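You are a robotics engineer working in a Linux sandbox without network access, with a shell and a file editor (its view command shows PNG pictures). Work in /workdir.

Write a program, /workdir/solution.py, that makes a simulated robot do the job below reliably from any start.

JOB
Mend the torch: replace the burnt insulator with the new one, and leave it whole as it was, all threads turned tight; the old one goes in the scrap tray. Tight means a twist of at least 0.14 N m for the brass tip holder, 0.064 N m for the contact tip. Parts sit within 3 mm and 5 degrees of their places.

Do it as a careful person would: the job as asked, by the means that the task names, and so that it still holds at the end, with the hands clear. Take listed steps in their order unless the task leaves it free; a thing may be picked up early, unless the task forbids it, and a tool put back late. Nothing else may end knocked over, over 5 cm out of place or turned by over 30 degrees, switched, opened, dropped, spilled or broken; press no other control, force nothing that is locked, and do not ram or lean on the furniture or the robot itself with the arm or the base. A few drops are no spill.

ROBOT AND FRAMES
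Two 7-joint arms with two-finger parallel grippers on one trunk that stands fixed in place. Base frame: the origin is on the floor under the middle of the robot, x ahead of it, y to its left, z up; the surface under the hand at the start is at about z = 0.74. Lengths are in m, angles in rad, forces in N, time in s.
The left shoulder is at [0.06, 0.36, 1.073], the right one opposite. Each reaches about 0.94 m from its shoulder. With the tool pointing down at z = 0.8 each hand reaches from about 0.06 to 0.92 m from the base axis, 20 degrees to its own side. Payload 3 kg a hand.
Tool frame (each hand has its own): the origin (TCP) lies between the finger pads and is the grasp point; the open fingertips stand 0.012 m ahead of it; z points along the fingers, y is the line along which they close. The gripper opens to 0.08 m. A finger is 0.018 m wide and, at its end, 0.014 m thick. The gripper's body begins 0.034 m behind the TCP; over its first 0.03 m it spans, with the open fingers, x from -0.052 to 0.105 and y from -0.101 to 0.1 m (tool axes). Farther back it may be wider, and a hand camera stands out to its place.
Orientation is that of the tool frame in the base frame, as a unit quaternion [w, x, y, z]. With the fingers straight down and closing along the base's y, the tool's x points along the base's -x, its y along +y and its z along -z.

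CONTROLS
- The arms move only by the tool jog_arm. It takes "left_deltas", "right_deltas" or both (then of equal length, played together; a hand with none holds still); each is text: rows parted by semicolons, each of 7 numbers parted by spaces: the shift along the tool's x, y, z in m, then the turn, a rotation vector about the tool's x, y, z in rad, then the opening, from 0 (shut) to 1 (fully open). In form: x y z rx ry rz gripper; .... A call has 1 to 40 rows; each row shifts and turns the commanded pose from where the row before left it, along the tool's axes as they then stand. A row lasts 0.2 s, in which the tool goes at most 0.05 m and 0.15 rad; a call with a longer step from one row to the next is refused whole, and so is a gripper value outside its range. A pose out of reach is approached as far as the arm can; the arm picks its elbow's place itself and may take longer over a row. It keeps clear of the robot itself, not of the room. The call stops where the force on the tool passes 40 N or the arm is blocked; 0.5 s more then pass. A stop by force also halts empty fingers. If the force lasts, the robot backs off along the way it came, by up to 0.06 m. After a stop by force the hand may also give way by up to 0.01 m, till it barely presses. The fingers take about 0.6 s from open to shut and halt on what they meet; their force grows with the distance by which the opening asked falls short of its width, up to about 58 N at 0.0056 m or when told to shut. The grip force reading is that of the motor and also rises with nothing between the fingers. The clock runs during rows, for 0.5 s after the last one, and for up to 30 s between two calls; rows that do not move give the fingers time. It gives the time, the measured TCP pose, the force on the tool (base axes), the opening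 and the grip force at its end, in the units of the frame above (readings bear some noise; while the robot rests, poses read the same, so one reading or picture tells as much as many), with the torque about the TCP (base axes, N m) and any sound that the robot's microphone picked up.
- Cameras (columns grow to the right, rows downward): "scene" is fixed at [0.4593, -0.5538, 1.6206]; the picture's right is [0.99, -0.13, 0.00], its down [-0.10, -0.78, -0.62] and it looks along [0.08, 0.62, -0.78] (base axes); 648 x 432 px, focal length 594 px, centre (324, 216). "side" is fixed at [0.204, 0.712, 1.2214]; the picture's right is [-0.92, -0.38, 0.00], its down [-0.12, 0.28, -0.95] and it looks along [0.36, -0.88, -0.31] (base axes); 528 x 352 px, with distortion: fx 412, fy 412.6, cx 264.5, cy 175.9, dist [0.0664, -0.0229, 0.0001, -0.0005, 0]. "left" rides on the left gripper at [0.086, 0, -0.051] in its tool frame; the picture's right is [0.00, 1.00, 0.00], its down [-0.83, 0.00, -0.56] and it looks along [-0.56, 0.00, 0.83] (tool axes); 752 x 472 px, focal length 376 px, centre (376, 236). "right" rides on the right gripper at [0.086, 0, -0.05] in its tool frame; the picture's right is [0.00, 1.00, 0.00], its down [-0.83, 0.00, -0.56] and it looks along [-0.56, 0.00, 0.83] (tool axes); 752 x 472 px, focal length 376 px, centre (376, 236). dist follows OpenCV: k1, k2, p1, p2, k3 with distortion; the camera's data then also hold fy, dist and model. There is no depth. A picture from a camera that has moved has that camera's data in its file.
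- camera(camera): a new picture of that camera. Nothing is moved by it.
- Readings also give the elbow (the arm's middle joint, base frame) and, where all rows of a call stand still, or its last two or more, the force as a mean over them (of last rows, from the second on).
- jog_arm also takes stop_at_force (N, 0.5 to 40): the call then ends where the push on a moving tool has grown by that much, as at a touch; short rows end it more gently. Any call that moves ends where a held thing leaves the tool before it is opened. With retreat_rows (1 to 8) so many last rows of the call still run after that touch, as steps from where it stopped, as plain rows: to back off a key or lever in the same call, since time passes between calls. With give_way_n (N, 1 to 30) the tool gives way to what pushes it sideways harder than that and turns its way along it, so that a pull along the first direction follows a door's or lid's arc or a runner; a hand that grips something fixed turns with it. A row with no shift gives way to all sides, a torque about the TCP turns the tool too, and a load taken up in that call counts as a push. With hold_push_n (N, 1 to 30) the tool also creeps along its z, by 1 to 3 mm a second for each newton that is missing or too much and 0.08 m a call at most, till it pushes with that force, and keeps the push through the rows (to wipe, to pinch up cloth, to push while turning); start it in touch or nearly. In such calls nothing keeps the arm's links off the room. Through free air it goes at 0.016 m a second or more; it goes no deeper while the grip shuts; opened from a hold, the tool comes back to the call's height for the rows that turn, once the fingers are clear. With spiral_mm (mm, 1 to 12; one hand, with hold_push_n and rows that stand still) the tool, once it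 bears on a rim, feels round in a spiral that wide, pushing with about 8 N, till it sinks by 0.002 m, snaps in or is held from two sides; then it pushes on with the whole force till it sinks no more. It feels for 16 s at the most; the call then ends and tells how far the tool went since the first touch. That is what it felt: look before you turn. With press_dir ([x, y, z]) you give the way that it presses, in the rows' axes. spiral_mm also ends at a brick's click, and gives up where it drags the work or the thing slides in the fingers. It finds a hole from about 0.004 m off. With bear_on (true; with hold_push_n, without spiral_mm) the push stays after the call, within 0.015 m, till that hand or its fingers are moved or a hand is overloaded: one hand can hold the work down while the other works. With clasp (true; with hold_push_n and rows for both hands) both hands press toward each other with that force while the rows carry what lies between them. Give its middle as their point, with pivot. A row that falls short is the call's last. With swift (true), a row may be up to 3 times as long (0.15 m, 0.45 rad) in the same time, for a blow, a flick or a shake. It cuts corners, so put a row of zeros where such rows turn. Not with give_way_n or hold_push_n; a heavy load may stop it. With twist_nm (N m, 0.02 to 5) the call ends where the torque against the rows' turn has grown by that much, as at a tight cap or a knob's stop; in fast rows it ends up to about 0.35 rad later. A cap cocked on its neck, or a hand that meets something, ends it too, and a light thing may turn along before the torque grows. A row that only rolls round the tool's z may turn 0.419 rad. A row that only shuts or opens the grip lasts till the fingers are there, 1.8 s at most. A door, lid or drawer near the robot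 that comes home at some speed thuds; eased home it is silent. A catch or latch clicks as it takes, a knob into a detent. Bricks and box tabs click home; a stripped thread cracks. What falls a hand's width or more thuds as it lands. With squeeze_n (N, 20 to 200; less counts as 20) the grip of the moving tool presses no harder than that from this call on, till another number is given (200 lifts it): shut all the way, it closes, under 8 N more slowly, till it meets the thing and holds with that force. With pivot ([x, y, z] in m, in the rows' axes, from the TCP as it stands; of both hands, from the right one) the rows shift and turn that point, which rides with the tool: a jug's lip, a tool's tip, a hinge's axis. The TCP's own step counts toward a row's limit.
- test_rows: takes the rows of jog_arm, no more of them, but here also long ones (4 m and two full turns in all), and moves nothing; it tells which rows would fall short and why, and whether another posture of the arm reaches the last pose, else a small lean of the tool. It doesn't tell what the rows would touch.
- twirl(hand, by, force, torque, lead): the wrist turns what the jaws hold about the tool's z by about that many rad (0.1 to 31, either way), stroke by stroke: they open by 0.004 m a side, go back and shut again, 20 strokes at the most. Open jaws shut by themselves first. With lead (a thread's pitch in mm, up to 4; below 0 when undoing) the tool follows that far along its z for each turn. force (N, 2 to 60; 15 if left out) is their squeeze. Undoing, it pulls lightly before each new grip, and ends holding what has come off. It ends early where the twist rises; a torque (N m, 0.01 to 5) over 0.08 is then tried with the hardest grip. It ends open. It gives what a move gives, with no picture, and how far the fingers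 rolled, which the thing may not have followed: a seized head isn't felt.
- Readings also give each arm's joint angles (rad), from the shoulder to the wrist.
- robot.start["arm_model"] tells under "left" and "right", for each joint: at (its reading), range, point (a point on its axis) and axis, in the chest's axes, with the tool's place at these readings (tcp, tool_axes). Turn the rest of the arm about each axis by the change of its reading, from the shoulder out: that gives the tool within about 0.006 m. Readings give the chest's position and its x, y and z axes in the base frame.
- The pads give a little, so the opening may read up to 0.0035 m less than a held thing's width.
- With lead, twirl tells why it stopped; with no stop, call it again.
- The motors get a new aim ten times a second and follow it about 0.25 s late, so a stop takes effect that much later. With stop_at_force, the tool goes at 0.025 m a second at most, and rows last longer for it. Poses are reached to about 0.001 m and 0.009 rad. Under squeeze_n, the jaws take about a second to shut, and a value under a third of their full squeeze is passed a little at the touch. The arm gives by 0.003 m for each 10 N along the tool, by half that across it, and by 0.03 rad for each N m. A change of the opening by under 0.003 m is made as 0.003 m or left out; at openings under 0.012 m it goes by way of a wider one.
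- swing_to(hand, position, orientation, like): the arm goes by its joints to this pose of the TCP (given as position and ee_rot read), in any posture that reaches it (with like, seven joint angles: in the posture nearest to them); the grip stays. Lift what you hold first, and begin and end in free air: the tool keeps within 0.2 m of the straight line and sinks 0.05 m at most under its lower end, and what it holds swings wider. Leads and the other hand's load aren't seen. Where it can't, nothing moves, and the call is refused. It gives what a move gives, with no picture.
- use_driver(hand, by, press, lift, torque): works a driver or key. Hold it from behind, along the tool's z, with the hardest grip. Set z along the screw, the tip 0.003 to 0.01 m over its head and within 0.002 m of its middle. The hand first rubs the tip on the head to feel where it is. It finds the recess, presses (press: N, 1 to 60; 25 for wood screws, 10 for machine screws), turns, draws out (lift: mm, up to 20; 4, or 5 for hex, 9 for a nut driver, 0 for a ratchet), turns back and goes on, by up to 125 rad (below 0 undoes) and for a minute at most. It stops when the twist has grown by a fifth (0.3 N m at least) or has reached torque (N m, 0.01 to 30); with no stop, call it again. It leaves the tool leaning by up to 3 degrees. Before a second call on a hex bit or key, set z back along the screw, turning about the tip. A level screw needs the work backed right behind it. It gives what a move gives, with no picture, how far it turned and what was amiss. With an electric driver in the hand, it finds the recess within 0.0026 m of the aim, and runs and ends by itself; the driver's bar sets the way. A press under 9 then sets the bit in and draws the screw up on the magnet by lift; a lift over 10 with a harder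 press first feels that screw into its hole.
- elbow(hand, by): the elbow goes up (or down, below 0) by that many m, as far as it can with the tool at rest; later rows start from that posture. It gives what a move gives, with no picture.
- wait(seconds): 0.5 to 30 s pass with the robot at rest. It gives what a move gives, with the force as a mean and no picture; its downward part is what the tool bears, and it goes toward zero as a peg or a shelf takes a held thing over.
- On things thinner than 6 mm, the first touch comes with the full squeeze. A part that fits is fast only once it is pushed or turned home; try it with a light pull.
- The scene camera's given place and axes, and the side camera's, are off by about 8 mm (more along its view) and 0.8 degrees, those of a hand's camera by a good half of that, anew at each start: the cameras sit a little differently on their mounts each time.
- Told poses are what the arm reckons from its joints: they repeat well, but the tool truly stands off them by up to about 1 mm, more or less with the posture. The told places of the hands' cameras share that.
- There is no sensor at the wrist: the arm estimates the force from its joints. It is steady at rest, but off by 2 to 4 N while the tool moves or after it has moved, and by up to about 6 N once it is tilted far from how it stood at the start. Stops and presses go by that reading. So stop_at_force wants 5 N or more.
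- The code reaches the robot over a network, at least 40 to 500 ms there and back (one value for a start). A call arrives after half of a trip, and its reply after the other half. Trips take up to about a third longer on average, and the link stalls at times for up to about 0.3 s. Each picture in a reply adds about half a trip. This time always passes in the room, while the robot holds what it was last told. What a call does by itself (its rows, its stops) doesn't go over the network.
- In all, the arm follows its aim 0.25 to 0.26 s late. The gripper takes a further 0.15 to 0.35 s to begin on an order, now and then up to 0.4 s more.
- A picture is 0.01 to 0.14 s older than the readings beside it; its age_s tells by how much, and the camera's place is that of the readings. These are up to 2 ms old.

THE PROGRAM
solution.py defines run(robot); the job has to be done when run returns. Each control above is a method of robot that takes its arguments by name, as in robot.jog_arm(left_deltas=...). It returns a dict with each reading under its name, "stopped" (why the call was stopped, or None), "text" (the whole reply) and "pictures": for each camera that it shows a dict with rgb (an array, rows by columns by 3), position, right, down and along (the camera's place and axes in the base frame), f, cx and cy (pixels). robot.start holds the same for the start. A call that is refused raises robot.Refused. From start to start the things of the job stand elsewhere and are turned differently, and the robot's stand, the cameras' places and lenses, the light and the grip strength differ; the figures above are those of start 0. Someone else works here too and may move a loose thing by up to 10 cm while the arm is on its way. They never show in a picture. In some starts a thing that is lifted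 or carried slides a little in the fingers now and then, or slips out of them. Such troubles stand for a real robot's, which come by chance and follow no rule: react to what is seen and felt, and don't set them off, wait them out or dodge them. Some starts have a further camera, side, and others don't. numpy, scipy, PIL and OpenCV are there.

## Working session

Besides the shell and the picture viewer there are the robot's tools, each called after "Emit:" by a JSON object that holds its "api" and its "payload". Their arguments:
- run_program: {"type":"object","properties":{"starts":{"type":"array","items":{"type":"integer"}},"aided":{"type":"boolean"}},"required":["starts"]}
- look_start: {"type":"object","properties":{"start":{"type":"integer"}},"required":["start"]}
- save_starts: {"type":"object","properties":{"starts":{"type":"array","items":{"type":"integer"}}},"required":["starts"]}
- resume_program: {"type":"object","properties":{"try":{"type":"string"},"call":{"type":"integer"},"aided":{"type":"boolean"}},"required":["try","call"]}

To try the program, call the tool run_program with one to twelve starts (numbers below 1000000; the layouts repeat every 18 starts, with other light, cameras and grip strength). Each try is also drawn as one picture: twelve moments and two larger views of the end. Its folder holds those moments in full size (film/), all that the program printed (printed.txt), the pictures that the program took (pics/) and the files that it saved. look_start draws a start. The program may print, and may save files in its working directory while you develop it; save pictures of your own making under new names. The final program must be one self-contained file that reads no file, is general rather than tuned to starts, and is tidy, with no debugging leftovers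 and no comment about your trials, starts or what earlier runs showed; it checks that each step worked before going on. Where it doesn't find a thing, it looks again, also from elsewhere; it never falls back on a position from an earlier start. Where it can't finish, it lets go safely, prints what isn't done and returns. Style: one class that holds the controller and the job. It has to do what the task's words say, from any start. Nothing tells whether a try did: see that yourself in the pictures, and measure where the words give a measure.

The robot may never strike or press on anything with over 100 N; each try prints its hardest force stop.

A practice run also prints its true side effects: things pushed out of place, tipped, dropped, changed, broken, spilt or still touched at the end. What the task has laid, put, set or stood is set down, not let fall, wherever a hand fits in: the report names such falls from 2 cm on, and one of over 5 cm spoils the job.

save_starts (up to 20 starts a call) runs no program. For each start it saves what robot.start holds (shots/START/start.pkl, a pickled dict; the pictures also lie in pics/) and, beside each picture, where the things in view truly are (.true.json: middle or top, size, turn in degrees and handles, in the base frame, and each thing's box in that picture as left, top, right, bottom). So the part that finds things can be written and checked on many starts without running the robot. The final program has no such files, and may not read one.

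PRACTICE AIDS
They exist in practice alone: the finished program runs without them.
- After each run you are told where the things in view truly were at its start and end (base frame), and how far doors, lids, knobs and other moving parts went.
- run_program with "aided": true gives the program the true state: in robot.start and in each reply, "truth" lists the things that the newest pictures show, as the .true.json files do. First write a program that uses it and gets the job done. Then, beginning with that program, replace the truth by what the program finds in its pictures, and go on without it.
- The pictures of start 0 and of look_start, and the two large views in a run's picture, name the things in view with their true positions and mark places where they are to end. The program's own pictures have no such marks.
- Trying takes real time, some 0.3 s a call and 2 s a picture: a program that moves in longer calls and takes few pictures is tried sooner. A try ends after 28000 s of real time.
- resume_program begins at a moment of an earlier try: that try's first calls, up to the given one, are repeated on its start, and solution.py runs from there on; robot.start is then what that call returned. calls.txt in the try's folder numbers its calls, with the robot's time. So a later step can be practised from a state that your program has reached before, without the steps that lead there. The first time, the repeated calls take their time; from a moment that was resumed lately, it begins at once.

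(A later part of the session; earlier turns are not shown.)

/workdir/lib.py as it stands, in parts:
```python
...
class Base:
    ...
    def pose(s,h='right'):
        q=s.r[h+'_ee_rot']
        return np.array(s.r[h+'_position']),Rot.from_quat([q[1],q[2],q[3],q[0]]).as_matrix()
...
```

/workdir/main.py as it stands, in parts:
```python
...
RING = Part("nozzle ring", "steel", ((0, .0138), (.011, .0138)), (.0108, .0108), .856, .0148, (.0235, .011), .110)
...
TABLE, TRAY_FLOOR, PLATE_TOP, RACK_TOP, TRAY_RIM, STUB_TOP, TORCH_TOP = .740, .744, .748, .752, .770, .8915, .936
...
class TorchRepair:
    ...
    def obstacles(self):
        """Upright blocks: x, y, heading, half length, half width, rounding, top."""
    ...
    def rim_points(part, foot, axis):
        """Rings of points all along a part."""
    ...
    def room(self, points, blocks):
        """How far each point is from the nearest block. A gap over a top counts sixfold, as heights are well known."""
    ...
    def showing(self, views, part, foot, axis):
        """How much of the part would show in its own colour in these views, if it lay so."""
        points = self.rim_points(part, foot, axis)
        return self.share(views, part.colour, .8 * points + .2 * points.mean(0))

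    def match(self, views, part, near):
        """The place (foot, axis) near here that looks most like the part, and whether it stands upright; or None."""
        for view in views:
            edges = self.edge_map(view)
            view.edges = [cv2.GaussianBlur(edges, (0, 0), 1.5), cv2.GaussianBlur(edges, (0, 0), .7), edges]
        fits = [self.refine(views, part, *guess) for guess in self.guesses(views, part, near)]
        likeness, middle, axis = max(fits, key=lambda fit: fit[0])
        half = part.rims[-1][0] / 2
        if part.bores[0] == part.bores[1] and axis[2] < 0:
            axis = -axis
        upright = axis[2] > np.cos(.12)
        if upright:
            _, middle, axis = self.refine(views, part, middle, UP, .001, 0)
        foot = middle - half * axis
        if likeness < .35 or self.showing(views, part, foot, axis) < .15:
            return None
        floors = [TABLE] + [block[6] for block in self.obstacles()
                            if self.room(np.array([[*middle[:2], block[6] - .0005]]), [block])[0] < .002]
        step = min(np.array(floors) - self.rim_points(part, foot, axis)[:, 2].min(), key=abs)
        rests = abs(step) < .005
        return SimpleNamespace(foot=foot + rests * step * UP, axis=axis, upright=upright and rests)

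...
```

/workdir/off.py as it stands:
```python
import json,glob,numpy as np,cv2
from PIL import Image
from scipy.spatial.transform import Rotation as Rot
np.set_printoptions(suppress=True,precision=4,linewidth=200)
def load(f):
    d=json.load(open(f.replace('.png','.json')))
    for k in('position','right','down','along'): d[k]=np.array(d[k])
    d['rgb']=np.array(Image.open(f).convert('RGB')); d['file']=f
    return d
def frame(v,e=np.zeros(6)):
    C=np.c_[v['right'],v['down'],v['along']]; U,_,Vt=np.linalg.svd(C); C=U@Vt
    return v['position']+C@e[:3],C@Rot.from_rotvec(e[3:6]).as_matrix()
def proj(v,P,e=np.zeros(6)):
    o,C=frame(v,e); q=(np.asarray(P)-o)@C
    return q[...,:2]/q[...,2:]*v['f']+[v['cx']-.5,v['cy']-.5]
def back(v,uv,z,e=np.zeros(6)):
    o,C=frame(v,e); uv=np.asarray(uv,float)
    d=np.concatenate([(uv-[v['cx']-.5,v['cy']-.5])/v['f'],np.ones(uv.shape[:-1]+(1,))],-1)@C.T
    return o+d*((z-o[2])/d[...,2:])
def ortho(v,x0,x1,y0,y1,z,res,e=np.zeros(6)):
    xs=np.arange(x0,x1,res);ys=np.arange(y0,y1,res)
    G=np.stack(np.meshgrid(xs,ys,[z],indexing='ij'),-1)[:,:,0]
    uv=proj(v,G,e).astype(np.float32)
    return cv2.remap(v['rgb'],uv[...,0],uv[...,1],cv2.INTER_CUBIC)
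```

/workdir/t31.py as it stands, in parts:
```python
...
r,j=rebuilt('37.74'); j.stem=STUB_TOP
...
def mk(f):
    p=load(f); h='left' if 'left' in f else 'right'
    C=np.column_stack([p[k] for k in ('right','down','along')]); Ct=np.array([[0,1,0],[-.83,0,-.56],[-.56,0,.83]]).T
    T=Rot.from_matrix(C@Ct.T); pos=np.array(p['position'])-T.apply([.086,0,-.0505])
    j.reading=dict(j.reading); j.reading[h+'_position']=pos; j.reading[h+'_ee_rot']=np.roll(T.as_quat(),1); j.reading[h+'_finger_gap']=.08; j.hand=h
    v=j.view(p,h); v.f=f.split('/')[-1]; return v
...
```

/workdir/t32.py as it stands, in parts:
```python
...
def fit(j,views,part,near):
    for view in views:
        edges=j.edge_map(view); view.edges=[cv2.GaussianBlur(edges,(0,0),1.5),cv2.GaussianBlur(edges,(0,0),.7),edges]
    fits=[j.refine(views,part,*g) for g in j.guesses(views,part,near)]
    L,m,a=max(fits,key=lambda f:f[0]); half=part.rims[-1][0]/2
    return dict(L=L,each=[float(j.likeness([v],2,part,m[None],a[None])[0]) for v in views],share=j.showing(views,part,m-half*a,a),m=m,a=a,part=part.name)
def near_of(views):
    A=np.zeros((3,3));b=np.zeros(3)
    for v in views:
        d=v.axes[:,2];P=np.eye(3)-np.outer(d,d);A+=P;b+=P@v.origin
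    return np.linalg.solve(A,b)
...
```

```bash
cd /workdir; sed -n 860,1340p main.py
```

```text
            self.note_scenery(views)
            for spot in self.likely_spots(views, part):
                yield spot + (.012 + part.rims[-1][0] / 4) * UP

    def viewpoints(self, middle):
        """The hand and two poses from which it sees a place closely, from two sides, with little in the way."""
        rim = middle + .014 * np.array([[1, 0, 0], [0, 1, 0], [-1, 0, 0], [0, -1, 0], [0, 0, .5]])
        tall = [block for block in self.obstacles() if block[6] > TRAY_RIM]
        choices = [(np.inf, self.hand, [])]
        for hand in SHOULDER:
            poses = np.array([(0, 0, 0, yaw, lean) for yaw in YAWS[::3] for lean in (-.3, 0, .3)] * 2)
            distances = np.repeat([.16, .22], len(poses) // 2)
            axes = self.rotation(poses)
            eyes = middle - distances[:, None] * (axes @ [-.56, 0, .83])
            poses[:, :3] = eyes - axes @ [.086, 0, -.051]
            usable = self.reachable(hand, poses) & (poses[:, 2] > 2 * middle[2] - TABLE + .04)
            usable &= self.clearance(hand, poses - [0, 0, .01, 0, 0], .08) > .015
            if usable.sum() > 1:
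                poses, eyes, distances = poses[usable], eyes[usable], distances[usable]
                costs = 4 * distances + .3 * np.abs(poses[:, 4]) + [4 * self.hidden(eye, rim, tall) for eye in eyes]
                sights = self.unit(eyes - middle)
                pairs = (costs + costs[:, None] + 4 * np.clip(sights @ sights.T - .7, 0, None)
                         + .05 * np.abs(poses[:, 3] - poses[:, 3, None]))
                pair = poses[list(np.unravel_index(pairs.argmin(), pairs.shape))]
                choices.append((pairs.min() + .8 * (hand == "left"), hand, pair))
        return min(choices, key=lambda choice: choice[0])[1:]

    def locate(self, part):
        """Searches the table for a loose part and measures how it lies."""
        for near in self.leads(part):
            hand, poses = self.viewpoints(near)
            if len(poses):
                self.work_with(hand)
                self.travel(poses[0])
                self.set_gap(.08)
                place = self.match([self.look(pose) for pose in poses], part, near)
                if place:
                    return place
        raise RuntimeError(f"the {part.name} was not found")

    def holds(self, part, axis):
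        """Ways for the pads to hold a part whose axis lies so in the tool: its foot in the tool, its width, a cost."""
        heights, radii = self.profile(part)
        bulge = .001 + .65 * radii[:, None] * np.abs(axis[::-1])
        for height, aside in product(heights[1::3], (0, -.005, .005)):
            foot = np.array([aside, 0, .007]) - height * axis
            line = foot + heights[:, None] * axis
            radius = radii[(np.abs(line[:, 0]) - bulge[:, 0] < .009) & (line[:, 2] - bulge[:, 2] < FINGERTIP)].max()
            on_pads = (np.abs(line[:, 0]) < .009) & (line[:, 2] > -.009) & (line[:, 2] < FINGERTIP)
            contact = (on_pads & (radii > radius - .0008)).sum()
            if contact > 3 and (line[:, 2] - radii * abs(axis[0])).min() > -.030:
                cost = .0004 * max(0, 9 - contact) + .3 * abs(aside) + .02 * abs(height - heights.mean())
                yield foot, 2 * radius, cost

    def standing(self, part, foot, axis):
        """The lean at which to put down a part held like this, upright or else lying; and its tilt then."""
        axes = self.rotation(np.column_stack([np.zeros((len(LEANS), 4)), LEANS]))[:, 2]
        room = (self.hand_points(.03) @ axes.T).min(0) - (self.rim_points(part, foot, axis) @ axes.T).min(0)
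        tilts = np.arccos((axes @ axis).clip(-1, 1))
        topples = tilts > .7 * np.arctan2(self.width(part), part.rims[-1][0])
        tilts[topples] = LYING + np.abs(tilts[topples] - np.pi / 2) / 2
        best = np.argmin(tilts + 100 * np.clip(.0015 - room, 0, None) + 5 * (room < .0005))
        return LEANS[best], tilts[best]

    def square_grasps(self, part, place):
        """Grasps across the part's axis: pose, finger gap, cost, width, slack and whether it is the usual one."""
        across = np.arctan2(place.axis[1], place.axis[0])
        groups = [YAWS] if abs(place.axis[2]) > np.cos(.2) else [[across + turns * np.pi] for turns in range(-2, 3)]
        for yaws, lean in product(groups, LEANS):
            axes = self.rotation([(0, 0, 0, yaw, lean) for yaw in yaws])
            axis = self.unit(place.axis @ axes[0] * [1, 0, 1])
            holds = [(foot, width, .003 + cost + .003 * abs(lean) + .01 * self.standing(part, foot, axis)[1])
                     for foot, width, cost in self.holds(part, axis)]
            if place.upright and lean == 0:
                holds.append((part.grip * UP, self.width(part), 0))
            for (foot, width, cost), (spare, penalty) in product(holds, ((.012, 0), (.007, .004), (.004, .009))):
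                for yaw, position in zip(yaws, place.foot - axes @ foot):
                    yield *position, yaw, lean, round(width + spare, 3), cost + penalty, width, SLACK, cost == 0

    def rough_grasps(self, part, place):
        """Grasps from any side, in which the part may turn: good only to get it out of a tight corner."""
        middle = self.middle(part, place)
        points = self.rim_points(part, place.foot, place.axis) - middle
        for yaw, lean in product(YAWS, LEANS[::3]):
            axes = self.rotation((0, 0, 0, yaw, lean))
            local = points @ axes
            sides = local[np.abs(local[:, 0]) < .011, 1]
            width = np.ptp(sides)
            gap = np.ceil(width / .003 + 1.7) * .003
            skew = np.sin(2 * np.arccos(min(abs(place.axis @ axes[:, 1]), 1)))
            cost = .011 + .003 * abs(lean) + .1 * part.rims[-1][0] * skew
            for depth, aside in product((.007, .010), (0, -.004, .004)) if gap <= .08 else ():
                position = middle + axes @ [aside, sides.min() + width / 2, -depth]
                yield *position, yaw, lean, gap, cost + depth + .3 * abs(aside), width, width - .007, False

    def plan_grasp(self, part, place, hands):
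        """The hand, pose, finger gap and width with which to take a loose part; `plain` if that is its usual grip."""
        options = np.array([*self.square_grasps(part, place), *self.rough_grasps(part, place)])
        for pose in self.tried:
            options[(np.abs(options[:, :5] - pose) < (.02, .02, .02, .35, .2)).all(1), 6] += .004
        plans = []
        for least in (.0005, -.008):
            for rank, hand in enumerate(hands):
                best, merit = self.choose(hand, options[:, :5], options[:, 5], options[:, 6] + .004 * rank, .006, least)
                if best is not None:
                    gap, _, width, slack, plain = options[best, 5:]
                    plans.append(SimpleNamespace(hand=hand, pose=options[best, :5], gap=gap, width=width, slack=slack,
                                                 plain=plain, merit=merit))
            if plans:
                return max(plans, key=lambda plan: plan.merit)
        raise RuntimeError(f"the {part.name} lies where no hand can take it")

    def pick_up(self, part, hands=("right", "left")):
        """Takes a loose part in its usual grip with the first of these hands; from a free spot if it lies awkwardly."""
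        for _ in range(7):
            place = self.locate(part)
            plan = self.plan_grasp(part, place, hands)
            self.places[part] = place
            self.work_with(plan.hand)
            top = self.rim_points(part, place.foot, place.axis)[:, 2].max()
            self.travel([*plan.pose[:2], max(top, plan.pose[2]) + .03, *plan.pose[3:]])
            self.set_gap(plan.gap)
            self.tried.append(plan.pose)
            if self.take(part, plan.pose, place, plan.width, plan.slack):
                del self.places[part]
                self.go(z=plan.pose[2] + .022, step=.005)
                if part is BURNT or (plan.plain and plan.hand == hands[0]):
                    return
                self.set_aside()
                self.tried.clear()
        raise RuntimeError(f"the {part.name} could not be picked up")

    # ------------------------------------------------------------------ taking and putting

    def take(self, part, pose, place, width=None, slack=SLACK):
        """From right above, goes down to a part and grips it. Tells whether it is in the fingers."""
        width = width or self.width(part)
        above, gap = self.aim[self.hand][2], self.gap[self.hand]
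        if self.lower(pose[2], step=.004) < .003:
            axes, position = self.rotation(pose), self.measured()[:3]
            self.shut()
            if self.grips(width, slack, self.width(part)):
                width = min(max(width, self.width(part)), self.reading[self.hand + "_finger_gap"] + .003)
                self.held = SimpleNamespace(part=part, width=width, foot=(place.foot - position) @ axes,
                                            axis=place.axis @ axes)
                self.held.foot[1] -= (self.middle(part, place) - position) @ axes[:, 1]
                return True
            self.set_gap(gap)
        self.go(z=above, step=.008)
        return False

    def let_go(self, spare=.009):
        """Takes the weight off the hand and opens it."""
        self.go(z=self.measured()[2])
        width, self.held = self.held.width, None
        self.set_gap(width + spare)

    def resting_poses(self, spots, floor, leans):
        """For each spot, lean and yaw, the pose that rests the held part on a floor, its middle over the spot."""
        poses = np.array([(*spot, floor, yaw, lean) for spot in spots for lean in leans for yaw in YAWS])
        axes = self.rotation(poses)
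        poses[:, :2] -= (axes @ self.middle(self.held.part, self.held))[:, :2]
        poses[:, 2] -= (axes[:, 2] @ self.rim_points(self.held.part, self.held.foot, self.held.axis).T).min(1)
        return poses

    def set_down(self, pose, peg=False, spare=.009):
        """Sets the held part down with the hand at this pose, lets go and rises clear of it."""
        held, part, leeway = self.held, self.held.part, .015 + self.slide_room()
        self.carry(pose + [0, 0, leeway + .005, 0, 0])
        short = self.slip_on(pose[2] - .001) if peg else self.lower(pose[2] - .002)
        if short > (PEG_HEIGHT - .001 if peg else leeway):
            raise RuntimeError(f"something is in the way of the {part.name}")
        pose, axes = np.r_[self.aim[self.hand][:2], pose[2:]], self.rotation(pose)
        self.let_go(spare)
        place = self.places[part] = SimpleNamespace(foot=pose[:3] + axes @ held.foot, axis=axes @ held.axis, pose=pose)
        self.go(z=self.rim_points(part, place.foot, place.axis)[:, 2].max() + .025, step=.008)

    def set_aside(self):
        """Stands the held part on a free spot in reach of both hands, or else lays it there to be stood up next."""
        spots = self.bare_spots(.11, (self.aim[self.hand], .1), ((.45, -.05), .15))
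        poses = np.column_stack([spots, np.tile([TABLE, 0, 0], (len(spots), 1))])
        spots = spots[self.reachable("left", poses) & self.reachable("right", poses)][::4]
        lean, tilt = self.standing(self.held.part, self.held.foot, self.held.axis)
        poses = self.resting_poses(spots, TABLE, [lean])
        costs = np.arange(len(poses)) // len(YAWS) * .0005
        if tilt >= LYING:
            costs += .006 * ~self.can_stand_up(spots.repeat(len(YAWS), 0), self.rotation(poses) @ self.held.axis)
        best, _ = self.choose(self.hand, poses, self.held.width + .012, costs, .01)
        if best is None:
            raise RuntimeError(f"there is no room to set the {self.held.part.name} down")
        self.set_down(poses[best])

    def can_stand_up(self, spots, axes):
        """For parts that lie so, whether the right hand has ample room to take them slantwise from their tops."""
        bearings = self.bearing("right", spots)
        yaws = bearings + (np.arctan2(axes[:, 1], axes[:, 0]) - bearings + 2) % (2 * np.pi) - 2
        poses = np.insert(np.c_[spots + .02 * axes[:, :2], yaws], [2, 3], [TABLE + .02, .9], axis=1)
        able = self.clearance("right", poses, .04) > .01
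        return able & self.reachable("right", poses + [0, 0, 0, .2, 0]) & self.reachable("right", poses)

    def park(self):
        """Stands the held part on its peg of the rack."""
        part = self.held.part
        poses = self.resting_poses([self.point_on(self.rack, part.peg)], RACK_TOP, [0])
        best, _ = self.choose("right", poses, self.held.width + .012, 0, .012)
        if best is None:
            return self.set_aside()
        self.set_down(poses[best], peg=True)
        if self.showing([self.look()], part, self.places[part].foot, UP) < .04:
            raise RuntimeError(f"the {part.name} did not stay on its peg")

    def fetch(self, part):
        """Takes a part from where the hand has left it."""
        place = self.places[part]
        self.use("right")
        self.travel([*place.pose[:2], place.foot[2] + part.rims[-1][0] + .025, *place.pose[3:]])
        self.set_gap(self.width(part) + .012)
        if not self.take(part, place.pose, place):
            raise RuntimeError(f"the {part.name} is not where it was left")
        del self.places[part]
        self.go(z=place.pose[2] + .022, step=.004)

    def scrap(self):
        """Stands the held part in the tray, with the other hand if this one does not reach."""
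        if self.tray is None:
            raise RuntimeError("the scrap tray was not found")
        for _ in range(2):
            spots = [self.point_on(self.tray, ahead) for ahead in (0, -.02, .02)]
            poses = self.resting_poses(spots, TRAY_FLOOR, LEANS[3:-3])
            costs = .01 * np.abs(poses[:, 4]) + .003 * (np.arange(len(poses)) >= len(poses) / 3)
            best, _ = self.choose(self.hand, poses, self.held.width + .007, costs, .006)
            if best is not None:
                break
            self.set_aside()
            self.pick_up(BURNT, ["left" if self.hand == "right" else "right"])
        else:
            raise RuntimeError("the scrap tray is out of reach")
        self.carry(poses[best] + [0, 0, .055, 0, 0])
        self.set_down(poses[best], spare=.007)
        round_it = np.r_[self.places[BURNT].foot[:2], TRAY_FLOOR] + .022 * CIRCLE
        if self.share([self.look()], "table", round_it) > .1:
            raise RuntimeError("the scrap tray is not where it was")

    # ------------------------------------------------------------------ work on the torch

    def over_torch(self, z):
        """The right hand's pose on the torch's axis."""
        return np.array([*self.axis, z, self.bearing("right", self.axis) + 1.1, 0])

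    def home(self, part):
        """The height of a part's foot on the torch, as the right arm reckons it."""
        return part.home + self.sag

    @staticmethod
    def top_under(part):
        """The top of what a part goes over on the torch."""
        return TORCH_TOP if part is NOZZLE else STUB_TOP

    def hover(self, top, gap):
        """Brings the empty right hand over the torch, clear of this height, with the fingers at a gap."""
        self.use("right")
        pose = self.over_torch(top + .022)
        if np.linalg.norm(self.aim["right"][:2] - self.axis) > .005:
            self.go(z=max(self.aim["right"][2], pose[2], TORCH_TOP + .03), step=.03)
            self.travel(self.over_torch(max(pose[2], TORCH_TOP + .03)))
        self.go(z=pose[2], step=.01)
        self.go(pose, step=.001, turn=.4)
        self.reset_aim()
        self.set_gap(gap)

    def feel(self, part, above=0., force=TOUCH):
        """Bears on a part on the torch with the fingertips. Gives how far it sits above its place."""
        gap, height = part.probe
        top = max(part.home + part.rims[-1][0] + above, STUB_TOP)
        self.hover(top, gap)
        depth = .007 + (force - TOUCH) * .0003
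        offset = self.lower(self.home(part) + height + FINGERTIP - depth, force=force) - depth
        self.go(z=top + .022, step=.01)
        return offset

    def take_off(self, part, offset=0.):
        """Takes the topmost part off the torch, where it sits so far above its place."""
        foot = self.home(part) + offset
        self.hover(max(foot + part.rims[-1][0], STUB_TOP), self.width(part) + .012)
        if part is HOLDER:
            foot = self.unscrew(foot)
        pose = self.over_torch(foot + part.grip)
        if not self.take(part, pose, SimpleNamespace(foot=np.r_[self.axis, foot], axis=UP)):
            raise RuntimeError(f"the {part.name} could not be gripped on the torch")
        clear = self.top_under(part) + part.grip
        self.go(z=min(clear, pose[2] + .026), step=.003)
        self.go(z=clear + .018, step=.008)
        if self.aim["right"][2] < clear:
            raise RuntimeError(f"the {part.name} does not come off")

    def stroke(self, start, end, squeeze):
        """A turn of the wrist on the tip holder: back with open fingers, grip, and round; each to (height, yaw)."""
        self.set_gap(.028)
        self.go(z=start[0], yaw=start[1], turn=.4)
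        self.shut(squeeze)
        if not self.grips(self.width(HOLDER)):
            raise RuntimeError("the tip holder is not between the fingers")
        self.go(z=end[0], yaw=end[1], turn=.4)

    def is_fast(self):
        """Tries what the fingers grip with a light pull, and tells whether it stayed."""
        z, before = self.aim[self.hand][2], self.measured()[2]
        self.go(z=z + .004, step=.002)
        rise = self.measured()[2] - before
        self.go(z=z, step=.002)
        return rise < .002

    def unscrew(self, foot):
        """Turns the tip holder off its thread and leaves it standing there. Gives the height of its foot."""
        low, high = self.bearing("right", self.axis) + YAW_RANGE["right"]
        loose = max(foot, self.home(HOLDER) + THREAD_LENGTH)
        if self.lower(foot + HOLDER.grip, step=.004) > .003:
            raise RuntimeError("the fingers could not get down to the tip holder")
        for _ in range(9):
            before, foot = foot, min(loose, foot + PITCH * (high - low) / (2 * np.pi))
            self.stroke((before + HOLDER.grip, low), (foot + HOLDER.grip, high), FULL_SQUEEZE)
            if foot == loose and not self.is_fast():
                self.set_gap(.028)
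                self.hover(foot + HOLDER.rims[-1][0], .028)
                return foot
        raise RuntimeError("the tip holder does not come loose")

    def screw_on(self):
        """Runs the tip holder, which the hand has set on its thread, down to its seat."""
        low, high = self.bearing("right", self.axis) + YAW_RANGE["right"]
        z = self.home(HOLDER) + THREAD_LENGTH + HOLDER.grip - .0015
        self.go(z=self.aim["right"][2] - .0007, yaw=low, turn=.3)
        self.let_go()
        self.hover(HOLDER.home + THREAD_LENGTH + HOLDER.rims[-1][0], .028)
        if self.lower(z, step=.004) > .003:
            raise RuntimeError("the tip holder does not sit on its thread")
        for _ in range(5):
            self.stroke((z + PITCH * (high - low) / (2 * np.pi), high), (z, low), LIGHT_SQUEEZE)
        self.shut()
        if not self.is_fast():
            raise RuntimeError("the tip holder's thread did not take")
        self.set_gap(.028)

    def tighten(self, name, z, width, twist=None):
        """Proves the twist, if one is given; then turns on till the pads slip, so that nothing backs off."""
        for count in range(5 if twist else 0):
            self.hover(TORCH_TOP, .028)
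            self.lower(z, step=.004)
            self.reading = self.robot.twirl(hand="right", by=2, force=58, torque=twist, lead=PITCH * 1000)
            proved = "rose to the torque" in str(self.reading["stopped"])
            self.aim["right"], self.aim_is_exact["right"], self.gap["right"] = self.measured(), False, 0.
            self.set_gap(.028)
            if proved:
                break
            if count == 4:
                raise RuntimeError(f"the {name} does not get tight")
        self.hover(TORCH_TOP, .028)
        self.lower(z, step=.004)
        self.shut()
        if not self.grips(width):
            raise RuntimeError(f"the {name} is not between the fingers")
        self.go(yaw=self.aim["right"][3] - 1.2, turn=.08)
        self.set_gap(.028)

    def straighten(self):
        """Sees whether the nozzle leans, as its snap lets it; while it does, squeezes it lightly from two sides."""
        gap = self.width(NOZZLE) + .012
        for _ in range(4):
            if np.linalg.norm(self.find_mouth(self.look_round(self.axis), self.axis) - self.axis) < .0025:
                return
            self.hover(TORCH_TOP, gap)
            self.lower(self.home(NOZZLE) + NOZZLE.grip + .001, step=.004)
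            for turn in (0, np.pi / 2):
                self.go(yaw=self.aim["right"][3] - turn, turn=.3)
                self.shut(LIGHT_SQUEEZE)
                self.set_gap(gap)
        raise RuntimeError("the gas nozzle does not stand straight")

    def put_on(self):
        """Sets the held part in its place on the torch, and feels whether it sits there."""
        part = self.held.part
        pose = self.over_torch(self.home(part) + THREAD_LENGTH * (part is HOLDER))
        pose[:3] -= self.rotation(pose) @ self.held.foot
        self.carry(pose + [0, 0, self.top_under(part) + .015 + self.slide_room() - part.home, 0, 0])
        if part is NOZZLE:
            short = self.lower(pose[2])
            if short < .035:
                short = self.lower(pose[2] - .006, step=.001, force=FIRM_PUSH)
        else:
            short = self.slip_on(pose[2] - .001)
        if short > .024:
            raise RuntimeError(f"the {part.name} does not go on")
        if part is HOLDER:
            self.screw_on()
            self.tighten(part.name, self.home(part) + part.grip, self.width(part), HOLDER_TWIST)
            self.tighten("contact tip", self.home(part) + TIP_GRIP, TIP_WIDTH, TIP_TWIST)
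            self.tighten(part.name, self.home(part) + part.grip, self.width(part))
        else:
            self.let_go()
        offset = self.feel(part, above=.025)
        if offset > .0015:
            offset = self.feel(part, offset, FIRM_PUSH)
        if not MISSING < offset < .0025:
            raise RuntimeError(f"the {part.name} does not sit in its place")
        if part is NOZZLE:
            self.straighten()

    # ------------------------------------------------------------------ the job

    def recover(self, part):
        """Takes a part up again after a mishap: from the torch if it is there, or else from wherever it lies."""
        if part not in self.places:
            offset = self.feel(part, above=.05)
            if offset > MISSING:
                return self.take_off(part, offset)
        elif part is BURNT:
            self.note_scenery(self.overviews(OVERVIEWS[0]))
        self.pick_up(part)

    def back_off(self):
        """Frees the hand after a mishap, setting down what it still holds."""
        self.aim[self.hand], self.aim_is_exact[self.hand] = self.measured(), False
        if not self.held:
            self.gap[self.hand], gap = 0., self.reading[self.hand + "_finger_gap"]
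            self.set_gap(gap + .008)
        on_torch = self.axis is not None and np.linalg.norm(self.aim[self.hand][:2] - self.axis) < .02
        self.go(z=max(self.aim[self.hand][2] + .03, (TORCH_TOP + .06) * on_torch), step=.008)
        if self.held:
            self.set_aside()

    def transfer(self, part, get, put):
        """Gets a part and puts it in its next place; after a mishap, finds it and tries again."""
        self.stem, self.tried = self.top_under(part), []
        for attempt in range(7):
            try:
                if attempt:
                    self.back_off()
                (self.recover if attempt else get)(part)
                return put()
            except self.troubles as mishap:
                print(f"Mishap: {mishap}")
        raise RuntimeError(f"the {part.name} could not be brought to its place")

    def run(self):
        steps = [(f"take the {part.name} off", part, self.take_off, self.park) for part in PARKED]
        steps += [("scrap the burnt insulator", BURNT, self.take_off, self.scrap),
                  ("fit the new insulator", NEW, self.pick_up, self.put_on)]
        steps += [(f"put the {part.name} back", part, self.fetch, self.put_on) for part in PARKED[::-1]]
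        try:
            self.survey()
            while steps:
                self.transfer(*steps[0][1:])
                steps.pop(0)
            print("The torch is mended and the burnt insulator is in the scrap tray.")
        except self.troubles as trouble:
            print(f"Stopped: {trouble}. Not done: {', '.join(step[0] for step in steps)}.")
        try:
            self.back_off()
            self.travel(REST[self.hand])
        except self.troubles as trouble:
            print(f"The hand could not be withdrawn: {trouble}.")


def run(robot):
    TorchRepair(robot).run()
```

```bash
cd /workdir; ls runs | tail -30; ls runs/036_start65 runs/036_start65/film
```

```text
033_start11
033_start12
033_start13
033_start14
033_start15
033_start16
033_start17
034_start3
035_start13
035_start15
035_start16
035_start2
035_start3
035_start5
035_start6
035_start9
036_start64
036_start65
036_start66
036_start67
036_start68
036_start69
036_start70
036_start71
036_start72
036_start73
036_start74
036_start75
037_start74
038_start74
runs/036_start65:
calls.txt
film
film.png
pics
printed.txt
solution.py

runs/036_start65/film:
00_0s.png
01_27s.png
02_66s.png
03_91s.png
04_119s.png
05_154s.png
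06_217s.png
07_275s.png
08_356s.png
09_443s.png
10_610s.png
11_712s.png
```

View /workdir/runs/036_start75/film.png

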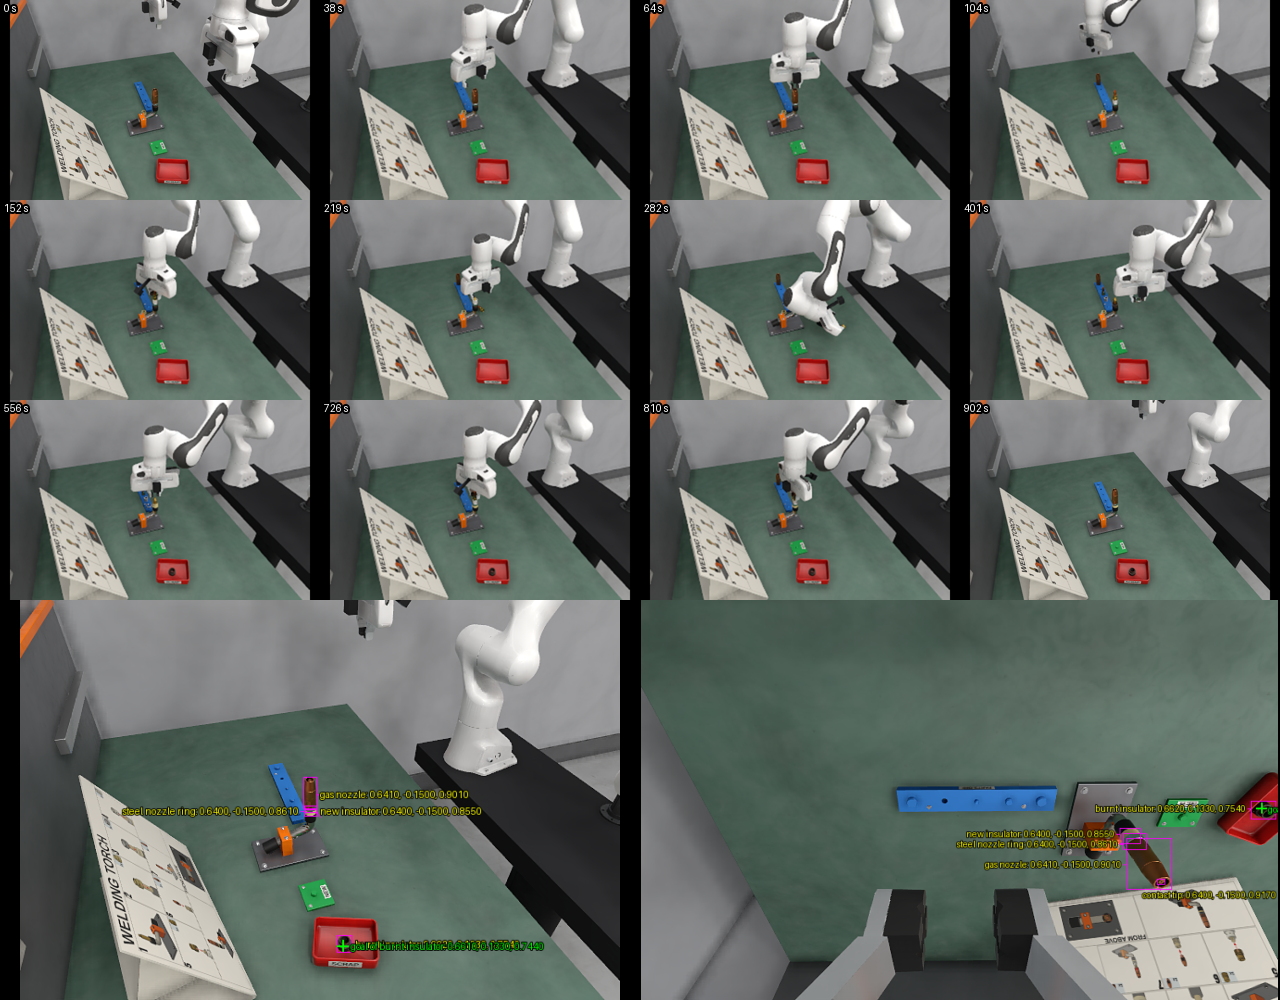

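```bash
cd /workdir; sleep 420; ls -la t32.pkl; cat /tmp/bash_jobs.1000/13e84eaf2cca/stdout | tail -60
```

```text
-rw-r--r-- 1 agent agent 118678 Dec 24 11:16 t32.pkl
ls: cannot access 't32.pkl': No such file or directory
burnt insulator 16 L low [0.41 0.43 0.45 0.49 0.54 0.55 0.56 0.6 ] min each [0.39 0.4  0.44 0.49 0.52 0.53 0.55 0.59] median 0.60
   bad 28 [(np.float64(0.61), 0.57, np.float32(0.66), np.float64(0.004)), (np.float64(0.57), 0.56, np.float32(0.66), np.float64(0.005)), (np.float64(0.49), 0.47, np.float32(0.0), np.float64(0.073)), (np.float64(0.47), 0.46, np.float32(0.0), np.float64(0.1)), (np.float64(0.46), 0.44, np.float32(0.0), np.float64(0.068)), (np.float64(0.46), 0.43, np.float32(0.0), np.float64(0.102))]
diffuser 17 L low [0.62 0.64 0.65 0.68 0.71 0.71 0.72 0.73] min each [0.53 0.6  0.63 0.64 0.64 0.66 0.7  0.7 ] median 0.73
   bad 0 []
gas nozzle 60 L low [0.39 0.44 0.45 0.48 0.49 0.5  0.5  0.5 ] min each [0.32 0.36 0.39 0.39 0.39 0.41 0.45 0.46] median 0.61
   bad 99 [(np.float64(0.38), 0.22, np.float32(0.0), np.float64(0.406)), (np.float64(0.37), 0.23, np.float32(0.0), np.float64(0.407)), (np.float64(0.37), 0.25, np.float32(0.26), np.float64(0.447)), (np.float64(0.36), 0.3, np.float32(0.04), np.float64(0.606)), (np.float64(0.36), 0.28, np.float32(0.04), np.float64(0.455)), (np.float64(0.35), 0.33, np.float32(0.0), np.float64(0.772))]
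new insulator 108 L low [0.44 0.45 0.46 0.48 0.49 0.49 0.5  0.51] min each [0.25 0.27 0.38 0.42 0.45 0.45 0.46 0.46] median 0.61
   bad 56 [(np.float64(0.52), 0.51, np.float32(0.94), np.float64(0.004)), (np.float64(0.46), 0.41, np.float32(0.0), np.float64(1.091)), (np.float64(0.44), 0.35, np.float32(0.0), np.float64(0.249)), (np.float64(0.42), 0.34, np.float32(0.0), np.float64(1.145)), (np.float64(0.41), 0.4, np.float32(0.0), np.float64(1.144)), (np.float64(0.4), 0.35, np.float32(0.0), np.float64(1.073))]
nozzle ring 24 L low [0.51 0.54 0.54 0.58 0.58 0.6  0.6  0.6 ] min each [0.49 0.5  0.5  0.5  0.51 0.51 0.55 0.57] median 0.64
   bad 1 [(np.float64(0.7), 0.69, np.float32(0.49), np.float64(0.004))]
tip holder 0 L low [] min each [] median nan
   bad 79 [(np.float64(0.52), 0.51, np.float32(0.92), np.float64(0.015)), (np.float64(0.51), 0.51, np.float32(0.82), np.float64(0.015)), (np.float64(0.51), 0.47, np.float32(0.81), np.float64(0.015)), (np.float64(0.51), 0.51, np.float32(0.92), np.float64(0.014)), (np.float64(0.5), 0.5, np.float32(0.89), np.float64(0.014)), (np.float64(0.5), 0.5, np.float32(0.87), np.float64(0.014))]
```

```bash
cd /workdir; cat t31.py | head -40; cat > t34.py <<'EOF'
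from t31 import *
from t32 import fit,near_of
import pickle
F={int(f.split('/')[-1].split('_')[0]):f for f in fs}
ks=sorted(F); vs={k:mk(F[k]) for k in ks if k>270}
close=[k for k in vs if vs[k].pose[2]<.99]
i=0; out=[]
while i<len(close)-1:
    a,b=close[i:i+2]
    if b-a>5: i+=1; continue
    i+=2; n=near_of([vs[a],vs[b]]); f=fit(j,[vs[a],vs[b]],RING,n)
    foot=f['m']-.0055*f['a']; pts=j.rim_points(RING,foot,f['a'])
    floors=[TABLE]+[bl[6] for bl in j.obstacles() if j.room(np.array([[*f['m'][:2],bl[6]-.0005]]),[bl])[0]<.002]
    step=min(np.array(floors)-pts[:,2].min(),key=abs)
    print(a,b,'L %.2f'%f['L'],np.round(f['each'],2),'share %.2f'%f['share'],f['m'].round(3),f['a'].round(2),'step %.4f'%step,'room %.4f'%j.room(pts,j.obstacles()).min(),flush=True)
    if i>60: break
EOF
timeout 550 python3 t34.py 2>&1 | tail -40
python3 - <<'EOF'
import pickle,numpy as np
res=pickle.load(open('/workdir/t32.pkl','rb'))
for f in sorted([f for f in res if f['part']=='nozzle ring'],key=lambda f:f['L']): print(f['run'],f['k'],'%.2f'%f['L'],np.round(f['each'],2),'%.2f'%f['share'],f['m'].round(3),f['a'].round(2),'%.4f'%f['err'])
EOF
```

```text
from rp import *
from main import *
from off import load
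from scipy.spatial.transform import Rotation as Rot
import glob
r,j=rebuilt('37.74'); j.stem=STUB_TOP
fs=sorted([f for f in glob.glob('runs/036_start74/pics/*.png') if '/000_' not in f],key=lambda f:int(f.split('/')[-1].split('_')[0]))
def mk(f):
    p=load(f); h='left' if 'left' in f else 'right'
    C=np.column_stack([p[k] for k in ('right','down','along')]); Ct=np.array([[0,1,0],[-.83,0,-.56],[-.56,0,.83]]).T
    T=Rot.from_matrix(C@Ct.T); pos=np.array(p['position'])-T.apply([.086,0,-.0505])
    j.reading=dict(j.reading); j.reading[h+'_position']=pos; j.reading[h+'_ee_rot']=np.roll(T.as_quat(),1); j.reading[h+'_finger_gap']=.08; j.hand=h
    v=j.view(p,h); v.f=f.split('/')[-1]; return v
if __name__=='__main__':
  for f in fs[16:44]:
    v=mk(f); print(v.f,v.pose,v.origin+v.axes[:,2]*.16)
274 276 L 0.06 [0.05 0.06] share 0.00 [ 0.636 -0.088  0.75 ] [-0.82  0.34 -0.46] step 0.0042 room -0.0253
280 282 L 0.39 [0.51 0.28] share 0.31 [ 0.7   -0.121  0.769] [0.98 0.01 0.22] step -0.0139 room 0.0210
293 295 L 0.36 [0.39 0.33] share 0.35 [ 0.694 -0.118  0.765] [-0.85 -0.04 -0.52] step -0.0103 room 0.0140
309 311 L 0.36 [0.53 0.19] share 0.63 [ 0.711 -0.115  0.749] [ 0.89 -0.01  0.45] step 0.0055 room -0.0330
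329 331 L 0.05 [0.07 0.03] share 0.00 [ 0.642 -0.099  0.759] [-0.65  0.39 -0.65] step -0.0052 room 0.0315
334 336 L 0.39 [0.53 0.27] share 0.38 [ 0.699 -0.122  0.773] [-0.98 -0.   -0.22] step -0.0179 room 0.0225
351 353 L 0.34 [0.41 0.26] share 0.30 [ 0.694 -0.118  0.765] [-0.86 -0.04 -0.51] step -0.0102 room 0.0137
367 371 L 0.36 [0.57 0.16] share 0.50 [ 0.712 -0.129  0.769] [-0.94  0.    0.35] step -0.0059 room 0.0072
384 388 L 0.29 [0.06 0.51] share 0.61 [ 0.71  -0.116  0.751] [-0.91  0.01 -0.42] step 0.0038 room -0.0226
406 408 L 0.05 [0.07 0.03] share 0.00 [ 0.607 -0.096  0.763] [-0.91 -0.41  0.11] step -0.0089 room 0.0537
411 413 L 0.40 [0.56 0.24] share 0.95 [ 0.714 -0.116  0.751] [ 0.98 -0.    0.18] step 0.0033 room -0.0200
427 430 L 0.44 [0.53 0.36] share 0.69 [ 0.712 -0.116  0.75 ] [ 0.93 -0.02  0.36] step 0.0051 room -0.0307
447 450 L 0.47 [0.55 0.4 ] share 0.72 [ 0.711 -0.114  0.752] [ 0.93 -0.01  0.37] step 0.0032 room -0.0194
471 474 L 0.47 [0.51 0.43] share 0.68 [ 0.711 -0.115  0.75 ] [ 0.93 -0.01  0.38] step 0.0044 room -0.0262
488 491 L 0.46 [0.51 0.42] share 0.67 [ 0.711 -0.115  0.751] [-0.92  0.02 -0.39] step 0.0037 room -0.0225
505 508 L 0.48 [0.53 0.43] share 0.68 [ 0.711 -0.114  0.752] [ 0.93 -0.01  0.38] step 0.0033 room -0.0197
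521 525 L 0.45 [0.56 0.35] share 0.94 [ 0.713 -0.115  0.753] [ 0.91 -0.02  0.41] step 0.0015 room -0.0140
537 540 L 0.50 [0.53 0.46] share 0.69 [ 0.711 -0.114  0.751] [ 0.93 -0.01  0.37] step 0.0034 room -0.0206
555 558 L 0.48 [0.54 0.43] share 0.67 [ 0.711 -0.115  0.751] [ 0.93 -0.01  0.38] step 0.0036 room -0.0218
576 579 L 0.47 [0.53 0.42] share 0.72 [ 0.711 -0.114  0.752] [ 0.93 -0.01  0.38] step 0.0032 room -0.0191
592 596 L 0.49 [0.54 0.45] share 0.69 [ 0.711 -0.115  0.751] [ 0.92 -0.01  0.39] step 0.0036 room -0.0216
608 611 L 0.46 [0.54 0.39] share 0.69 [ 0.711 -0.115  0.751] [ 0.92 -0.01  0.38] step 0.0034 room -0.0207
626 629 L 0.47 [0.54 0.4 ] share 0.71 [ 0.711 -0.115  0.751] [ 0.93 -0.01  0.38] step 0.0039 room -0.0235
642 645 L 0.49 [0.57 0.41] share 0.69 [ 0.711 -0.115  0.751] [ 0.92 -0.01  0.38] step 0.0036 room -0.0219
659 662 L 0.50 [0.56 0.44] share 0.68 [ 0.711 -0.115  0.752] [ 0.93 -0.01  0.38] step 0.0032 room -0.0192
674 677 L 0.48 [0.54 0.43] share 0.70 [ 0.711 -0.114  0.752] [ 0.92 -0.01  0.38] step 0.0031 room -0.0186
694 697 L 0.46 [0.53 0.4 ] share 0.68 [ 0.711 -0.114  0.751] [-0.92  0.02 -0.38] step 0.0035 room -0.0209
712 715 L 0.49 [0.53 0.45] share 0.69 [ 0.711 -0.114  0.751] [ 0.92 -0.01  0.38] step 0.0034 room -0.0202
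728 731 L 0.49 [0.53 0.45] share 0.68 [ 0.711 -0.114  0.751] [-0.92  0.02 -0.39] step 0.0036 room -0.0214
747 750 L 0.50 [0.55 0.45] share 0.68 [ 0.711 -0.115  0.751] [ 0.92 -0.01  0.38] step 0.0036 room -0.0218
762 765 L 0.49 [0.54 0.44] share 0.69 [ 0.711 -0.115  0.752] [ 0.92 -0.01  0.38] step 0.0029 room -0.0171
33.17 168 0.51 [0.53 0.5 ] 0.36 [ 0.609 -0.13   0.744] [0.14 0.15 0.98] 0.0013
20.12 454 0.54 [0.51 0.57] 0.35 [ 0.621 -0.102  0.744] [-0.08 -0.15 -0.99] 0.0016
26.17 159 0.54 [0.5  0.59] 0.40 [ 0.619 -0.13   0.744] [ 0.   -0.14 -0.99] 0.0013
20.11 254 0.58 [0.51 0.64] 0.43 [ 0.503 -0.047  0.742] [-0.02  0.03 -1.  ] 0.0034
20.11 194 0.58 [0.49 0.68] 0.43 [ 0.504 -0.048  0.742] [-0.02  0.02 -1.  ] 0.0034
20.11 239 0.60 [0.5  0.71] 0.41 [ 0.503 -0.047  0.742] [-0.02  0.03 -1.  ] 0.0031
20.11 209 0.60 [0.55 0.67] 0.44 [ 0.504 -0.047  0.742] [ 0.02 -0.04  1.  ] 0.0036
20.11 179 0.60 [0.59 0.62] 0.46 [ 0.504 -0.048  0.742] [-0.01 -0.01 -1.  ] 0.0035
33.13 169 0.61 [0.61 0.61] 0.51 [ 0.581 -0.137  0.745] [-0.02  0.   -1.  ] 0.0005
20.11 224 0.63 [0.57 0.69] 0.43 [ 0.503 -0.047  0.742] [-0.03  0.04 -1.  ] 0.0034
20.2 163 0.63 [0.65 0.61] 0.48 [ 0.664 -0.217  0.744] [ 0.   -0.01 -1.  ] 0.0011
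26.11 171 0.63 [0.67 0.6 ] 0.48 [ 0.65  -0.24   0.745] [-0.01  0.   -1.  ] 0.0014
21.1 200 0.64 [0.65 0.64] 0.42 [ 0.451 -0.212  0.745] [ 0.01 -0.01 -1.  ] 0.0003
33.10 208 0.66 [0.66 0.66] 0.48 [ 0.583 -0.269  0.745] [ 0.02 -0.   -1.  ] 0.0016
20.11 164 0.66 [0.66 0.67] 0.52 [ 0.663 -0.274  0.741] [ 0.01 -0.01 -1.  ] 0.0039
26.17 177 0.67 [0.65 0.69] 0.48 [ 0.456 -0.047  0.745] [ 0.01 -0.01 -1.  ] 0.0002
33.14 281 0.67 [0.64 0.7 ] 0.56 [ 0.608 -0.258  0.745] [ 0.    0.02 -1.  ] 0.0002
20.0 240 0.67 [0.66 0.69] 0.52 [ 0.691 -0.213  0.746] [ 0.02  0.01 -1.  ] 0.0018
33.11 172 0.68 [0.66 0.7 ] 0.56 [ 0.65  -0.262  0.745] [ 0.04  0.01 -1.  ] 0.0012
33.13 190 0.68 [0.65 0.71] 0.52 [ 0.457 -0.048  0.745] [-0.01  0.02 -1.  ] 0.0003
33.17 187 0.68 [0.67 0.7 ] 0.46 [ 0.455 -0.047  0.745] [ 0.01  0.01 -1.  ] 0.0005
20.12 472 0.68 [0.67 0.71] 0.46 [ 0.504 -0.048  0.745] [ 0.01 -0.   -1.  ] 0.0003
33.12 225 0.69 [0.7  0.68] 0.55 [ 0.776 -0.16   0.745] [ 0.01  0.   -1.  ] 0.0004
26.12 213 0.69 [0.69 0.7 ] 0.51 [ 0.763 -0.166  0.746] [ 0. -0. -1.] 0.0005
21.11 154 0.70 [0.71 0.69] 0.49 [ 0.648 -0.228  0.741] [ 0.    0.02 -1.  ] 0.0041
```

```bash
cd /workdir; python3 - <<'EOF'
s=open('main.py').read()
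old="""        if likeness < .35 or self.showing(views, part, foot, axis) < .15:
            return None
"""
new="""        doubtful = part is RING and axis[2] < .95  # The edges of the torch's steel plate look much like a tilted ring.
        if likeness < (.55 if doubtful else .35) or self.showing(views, part, foot, axis) < .15:
            return None
"""
assert s.count(old)==1
open('main.py','w').write(s.replace(old,new))
EOF
awk 'length>120' main.py; python3 -m py_compile main.py && cp main.py old/main_v8.py && cat main.py dev.py > solution.py; cat runs/036_start74/printed.txt | head -20
```

```text
Mishap: the nozzle ring slipped out of the fingers
Mishap: the nozzle ring could not be picked up
Mishap: the nozzle ring could not be picked up
Mishap: the nozzle ring could not be picked up
Mishap: the nozzle ring could not be picked up
Mishap: the nozzle ring could not be picked up
Mishap: the nozzle ring slipped out of the fingers
Stopped: the nozzle ring could not be brought to its place. Not done: put the nozzle ring back, put the diffuser back, put the tip holder back, put the gas nozzle back.
```

Emit:
{"api": "run_program", "payload": {"starts": [74,64], "aided": true}}

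```text
start 74: the program ran to its end; ended at 1104 s after 490 calls; force stops 0; side effects: none; picture: runs/039_start74/film.png
truly, at the start (base frame, m): new insulator middle [0.629, -0.068, 0.75], turned -157.0 degrees; steel nozzle ring middle [0.74, -0.15, 0.861], turned -90.0 degrees; contact tip middle [0.74, -0.15, 0.917], turned -90.0 degrees; gas nozzle middle [0.74, -0.15, 0.902], turned -90.0 degrees; burnt insulator middle [0.74, -0.15, 0.855], turned -90.0 degrees; torch scrap top [0.677, 0.144, 0.744], turned -112.0 degrees; scrap tray middle [0.677, 0.144, 0.755], turned -112.0 degrees
truly, at the end (base frame, m): new insulator middle [0.74, -0.15, 0.855], turned -164.0 degrees; steel nozzle ring middle [0.74, -0.15, 0.861], turned -92.0 degrees; contact tip middle [0.74, -0.15, 0.917], turned -162.0 degrees; gas nozzle middle [0.74, -0.15, 0.901], turned -91.0 degrees; burnt insulator middle [0.677, 0.145, 0.754], turned -21.0 degrees; torch scrap top [0.677, 0.144, 0.744], turned -112.0 degrees
Mishap: the tip holder slid in the fingers
  [98 t=215] run/run/back_off/go [] stopped in row 3 (right hand): the held thing left the tool
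Mishap: the tip holder slipped out of the fingers
  [131 t=284] set_down/carry/travel/go [] stopped in row 7 (right hand): the held thing left the tool
Mishap: the tip holder slipped out of the fingers
The torch is mended and the burnt insulator is in the scrap tray.
calls 490 time 1103.6 cpu 40

start 64: the program ran to its end; ended at 830 s after 445 calls; force stops 0; side effects: none; picture: runs/039_start64/film.png
truly, at the start (base frame, m): new insulator middle [0.75, -0.093, 0.755], turned -74.0 degrees; steel nozzle ring middle [0.64, -0.15, 0.861], turned -90.0 degrees; contact tip middle [0.64, -0.15, 0.917], turned -90.0 degrees; gas nozzle middle [0.64, -0.15, 0.902], turned -90.0 degrees; burnt insulator middle [0.64, -0.15, 0.855], turned -90.0 degrees; torch scrap top [0.554, 0.045, 0.744], turned 75.0 degrees
truly, at the end (base frame, m): new insulator middle [0.64, -0.15, 0.855], turned -85.0 degrees; steel nozzle ring middle [0.64, -0.15, 0.861], turned -90.0 degrees; contact tip middle [0.64, -0.15, 0.917], turned -28.0 degrees; gas nozzle middle [0.64, -0.149, 0.901], turned -170.0 degrees; burnt insulator middle [0.555, 0.045, 0.754], turned -24.0 degrees; torch scrap top [0.554, 0.045, 0.744], turned 75.0 degrees
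  [356 t=653] put_on/carry/travel/go [] stopped in row 4 (right hand): the held thing left the tool
Mishap: the gas nozzle slipped out of the fingers
The torch is mended and the burnt insulator is in the scrap tray.
calls 445 time 829.5 cpu 29
```

```bash
cd /workdir; cp main.py solution.py; cmp main.py solution.py; wc -l solution.py
```

```text
1325 solution.py
```

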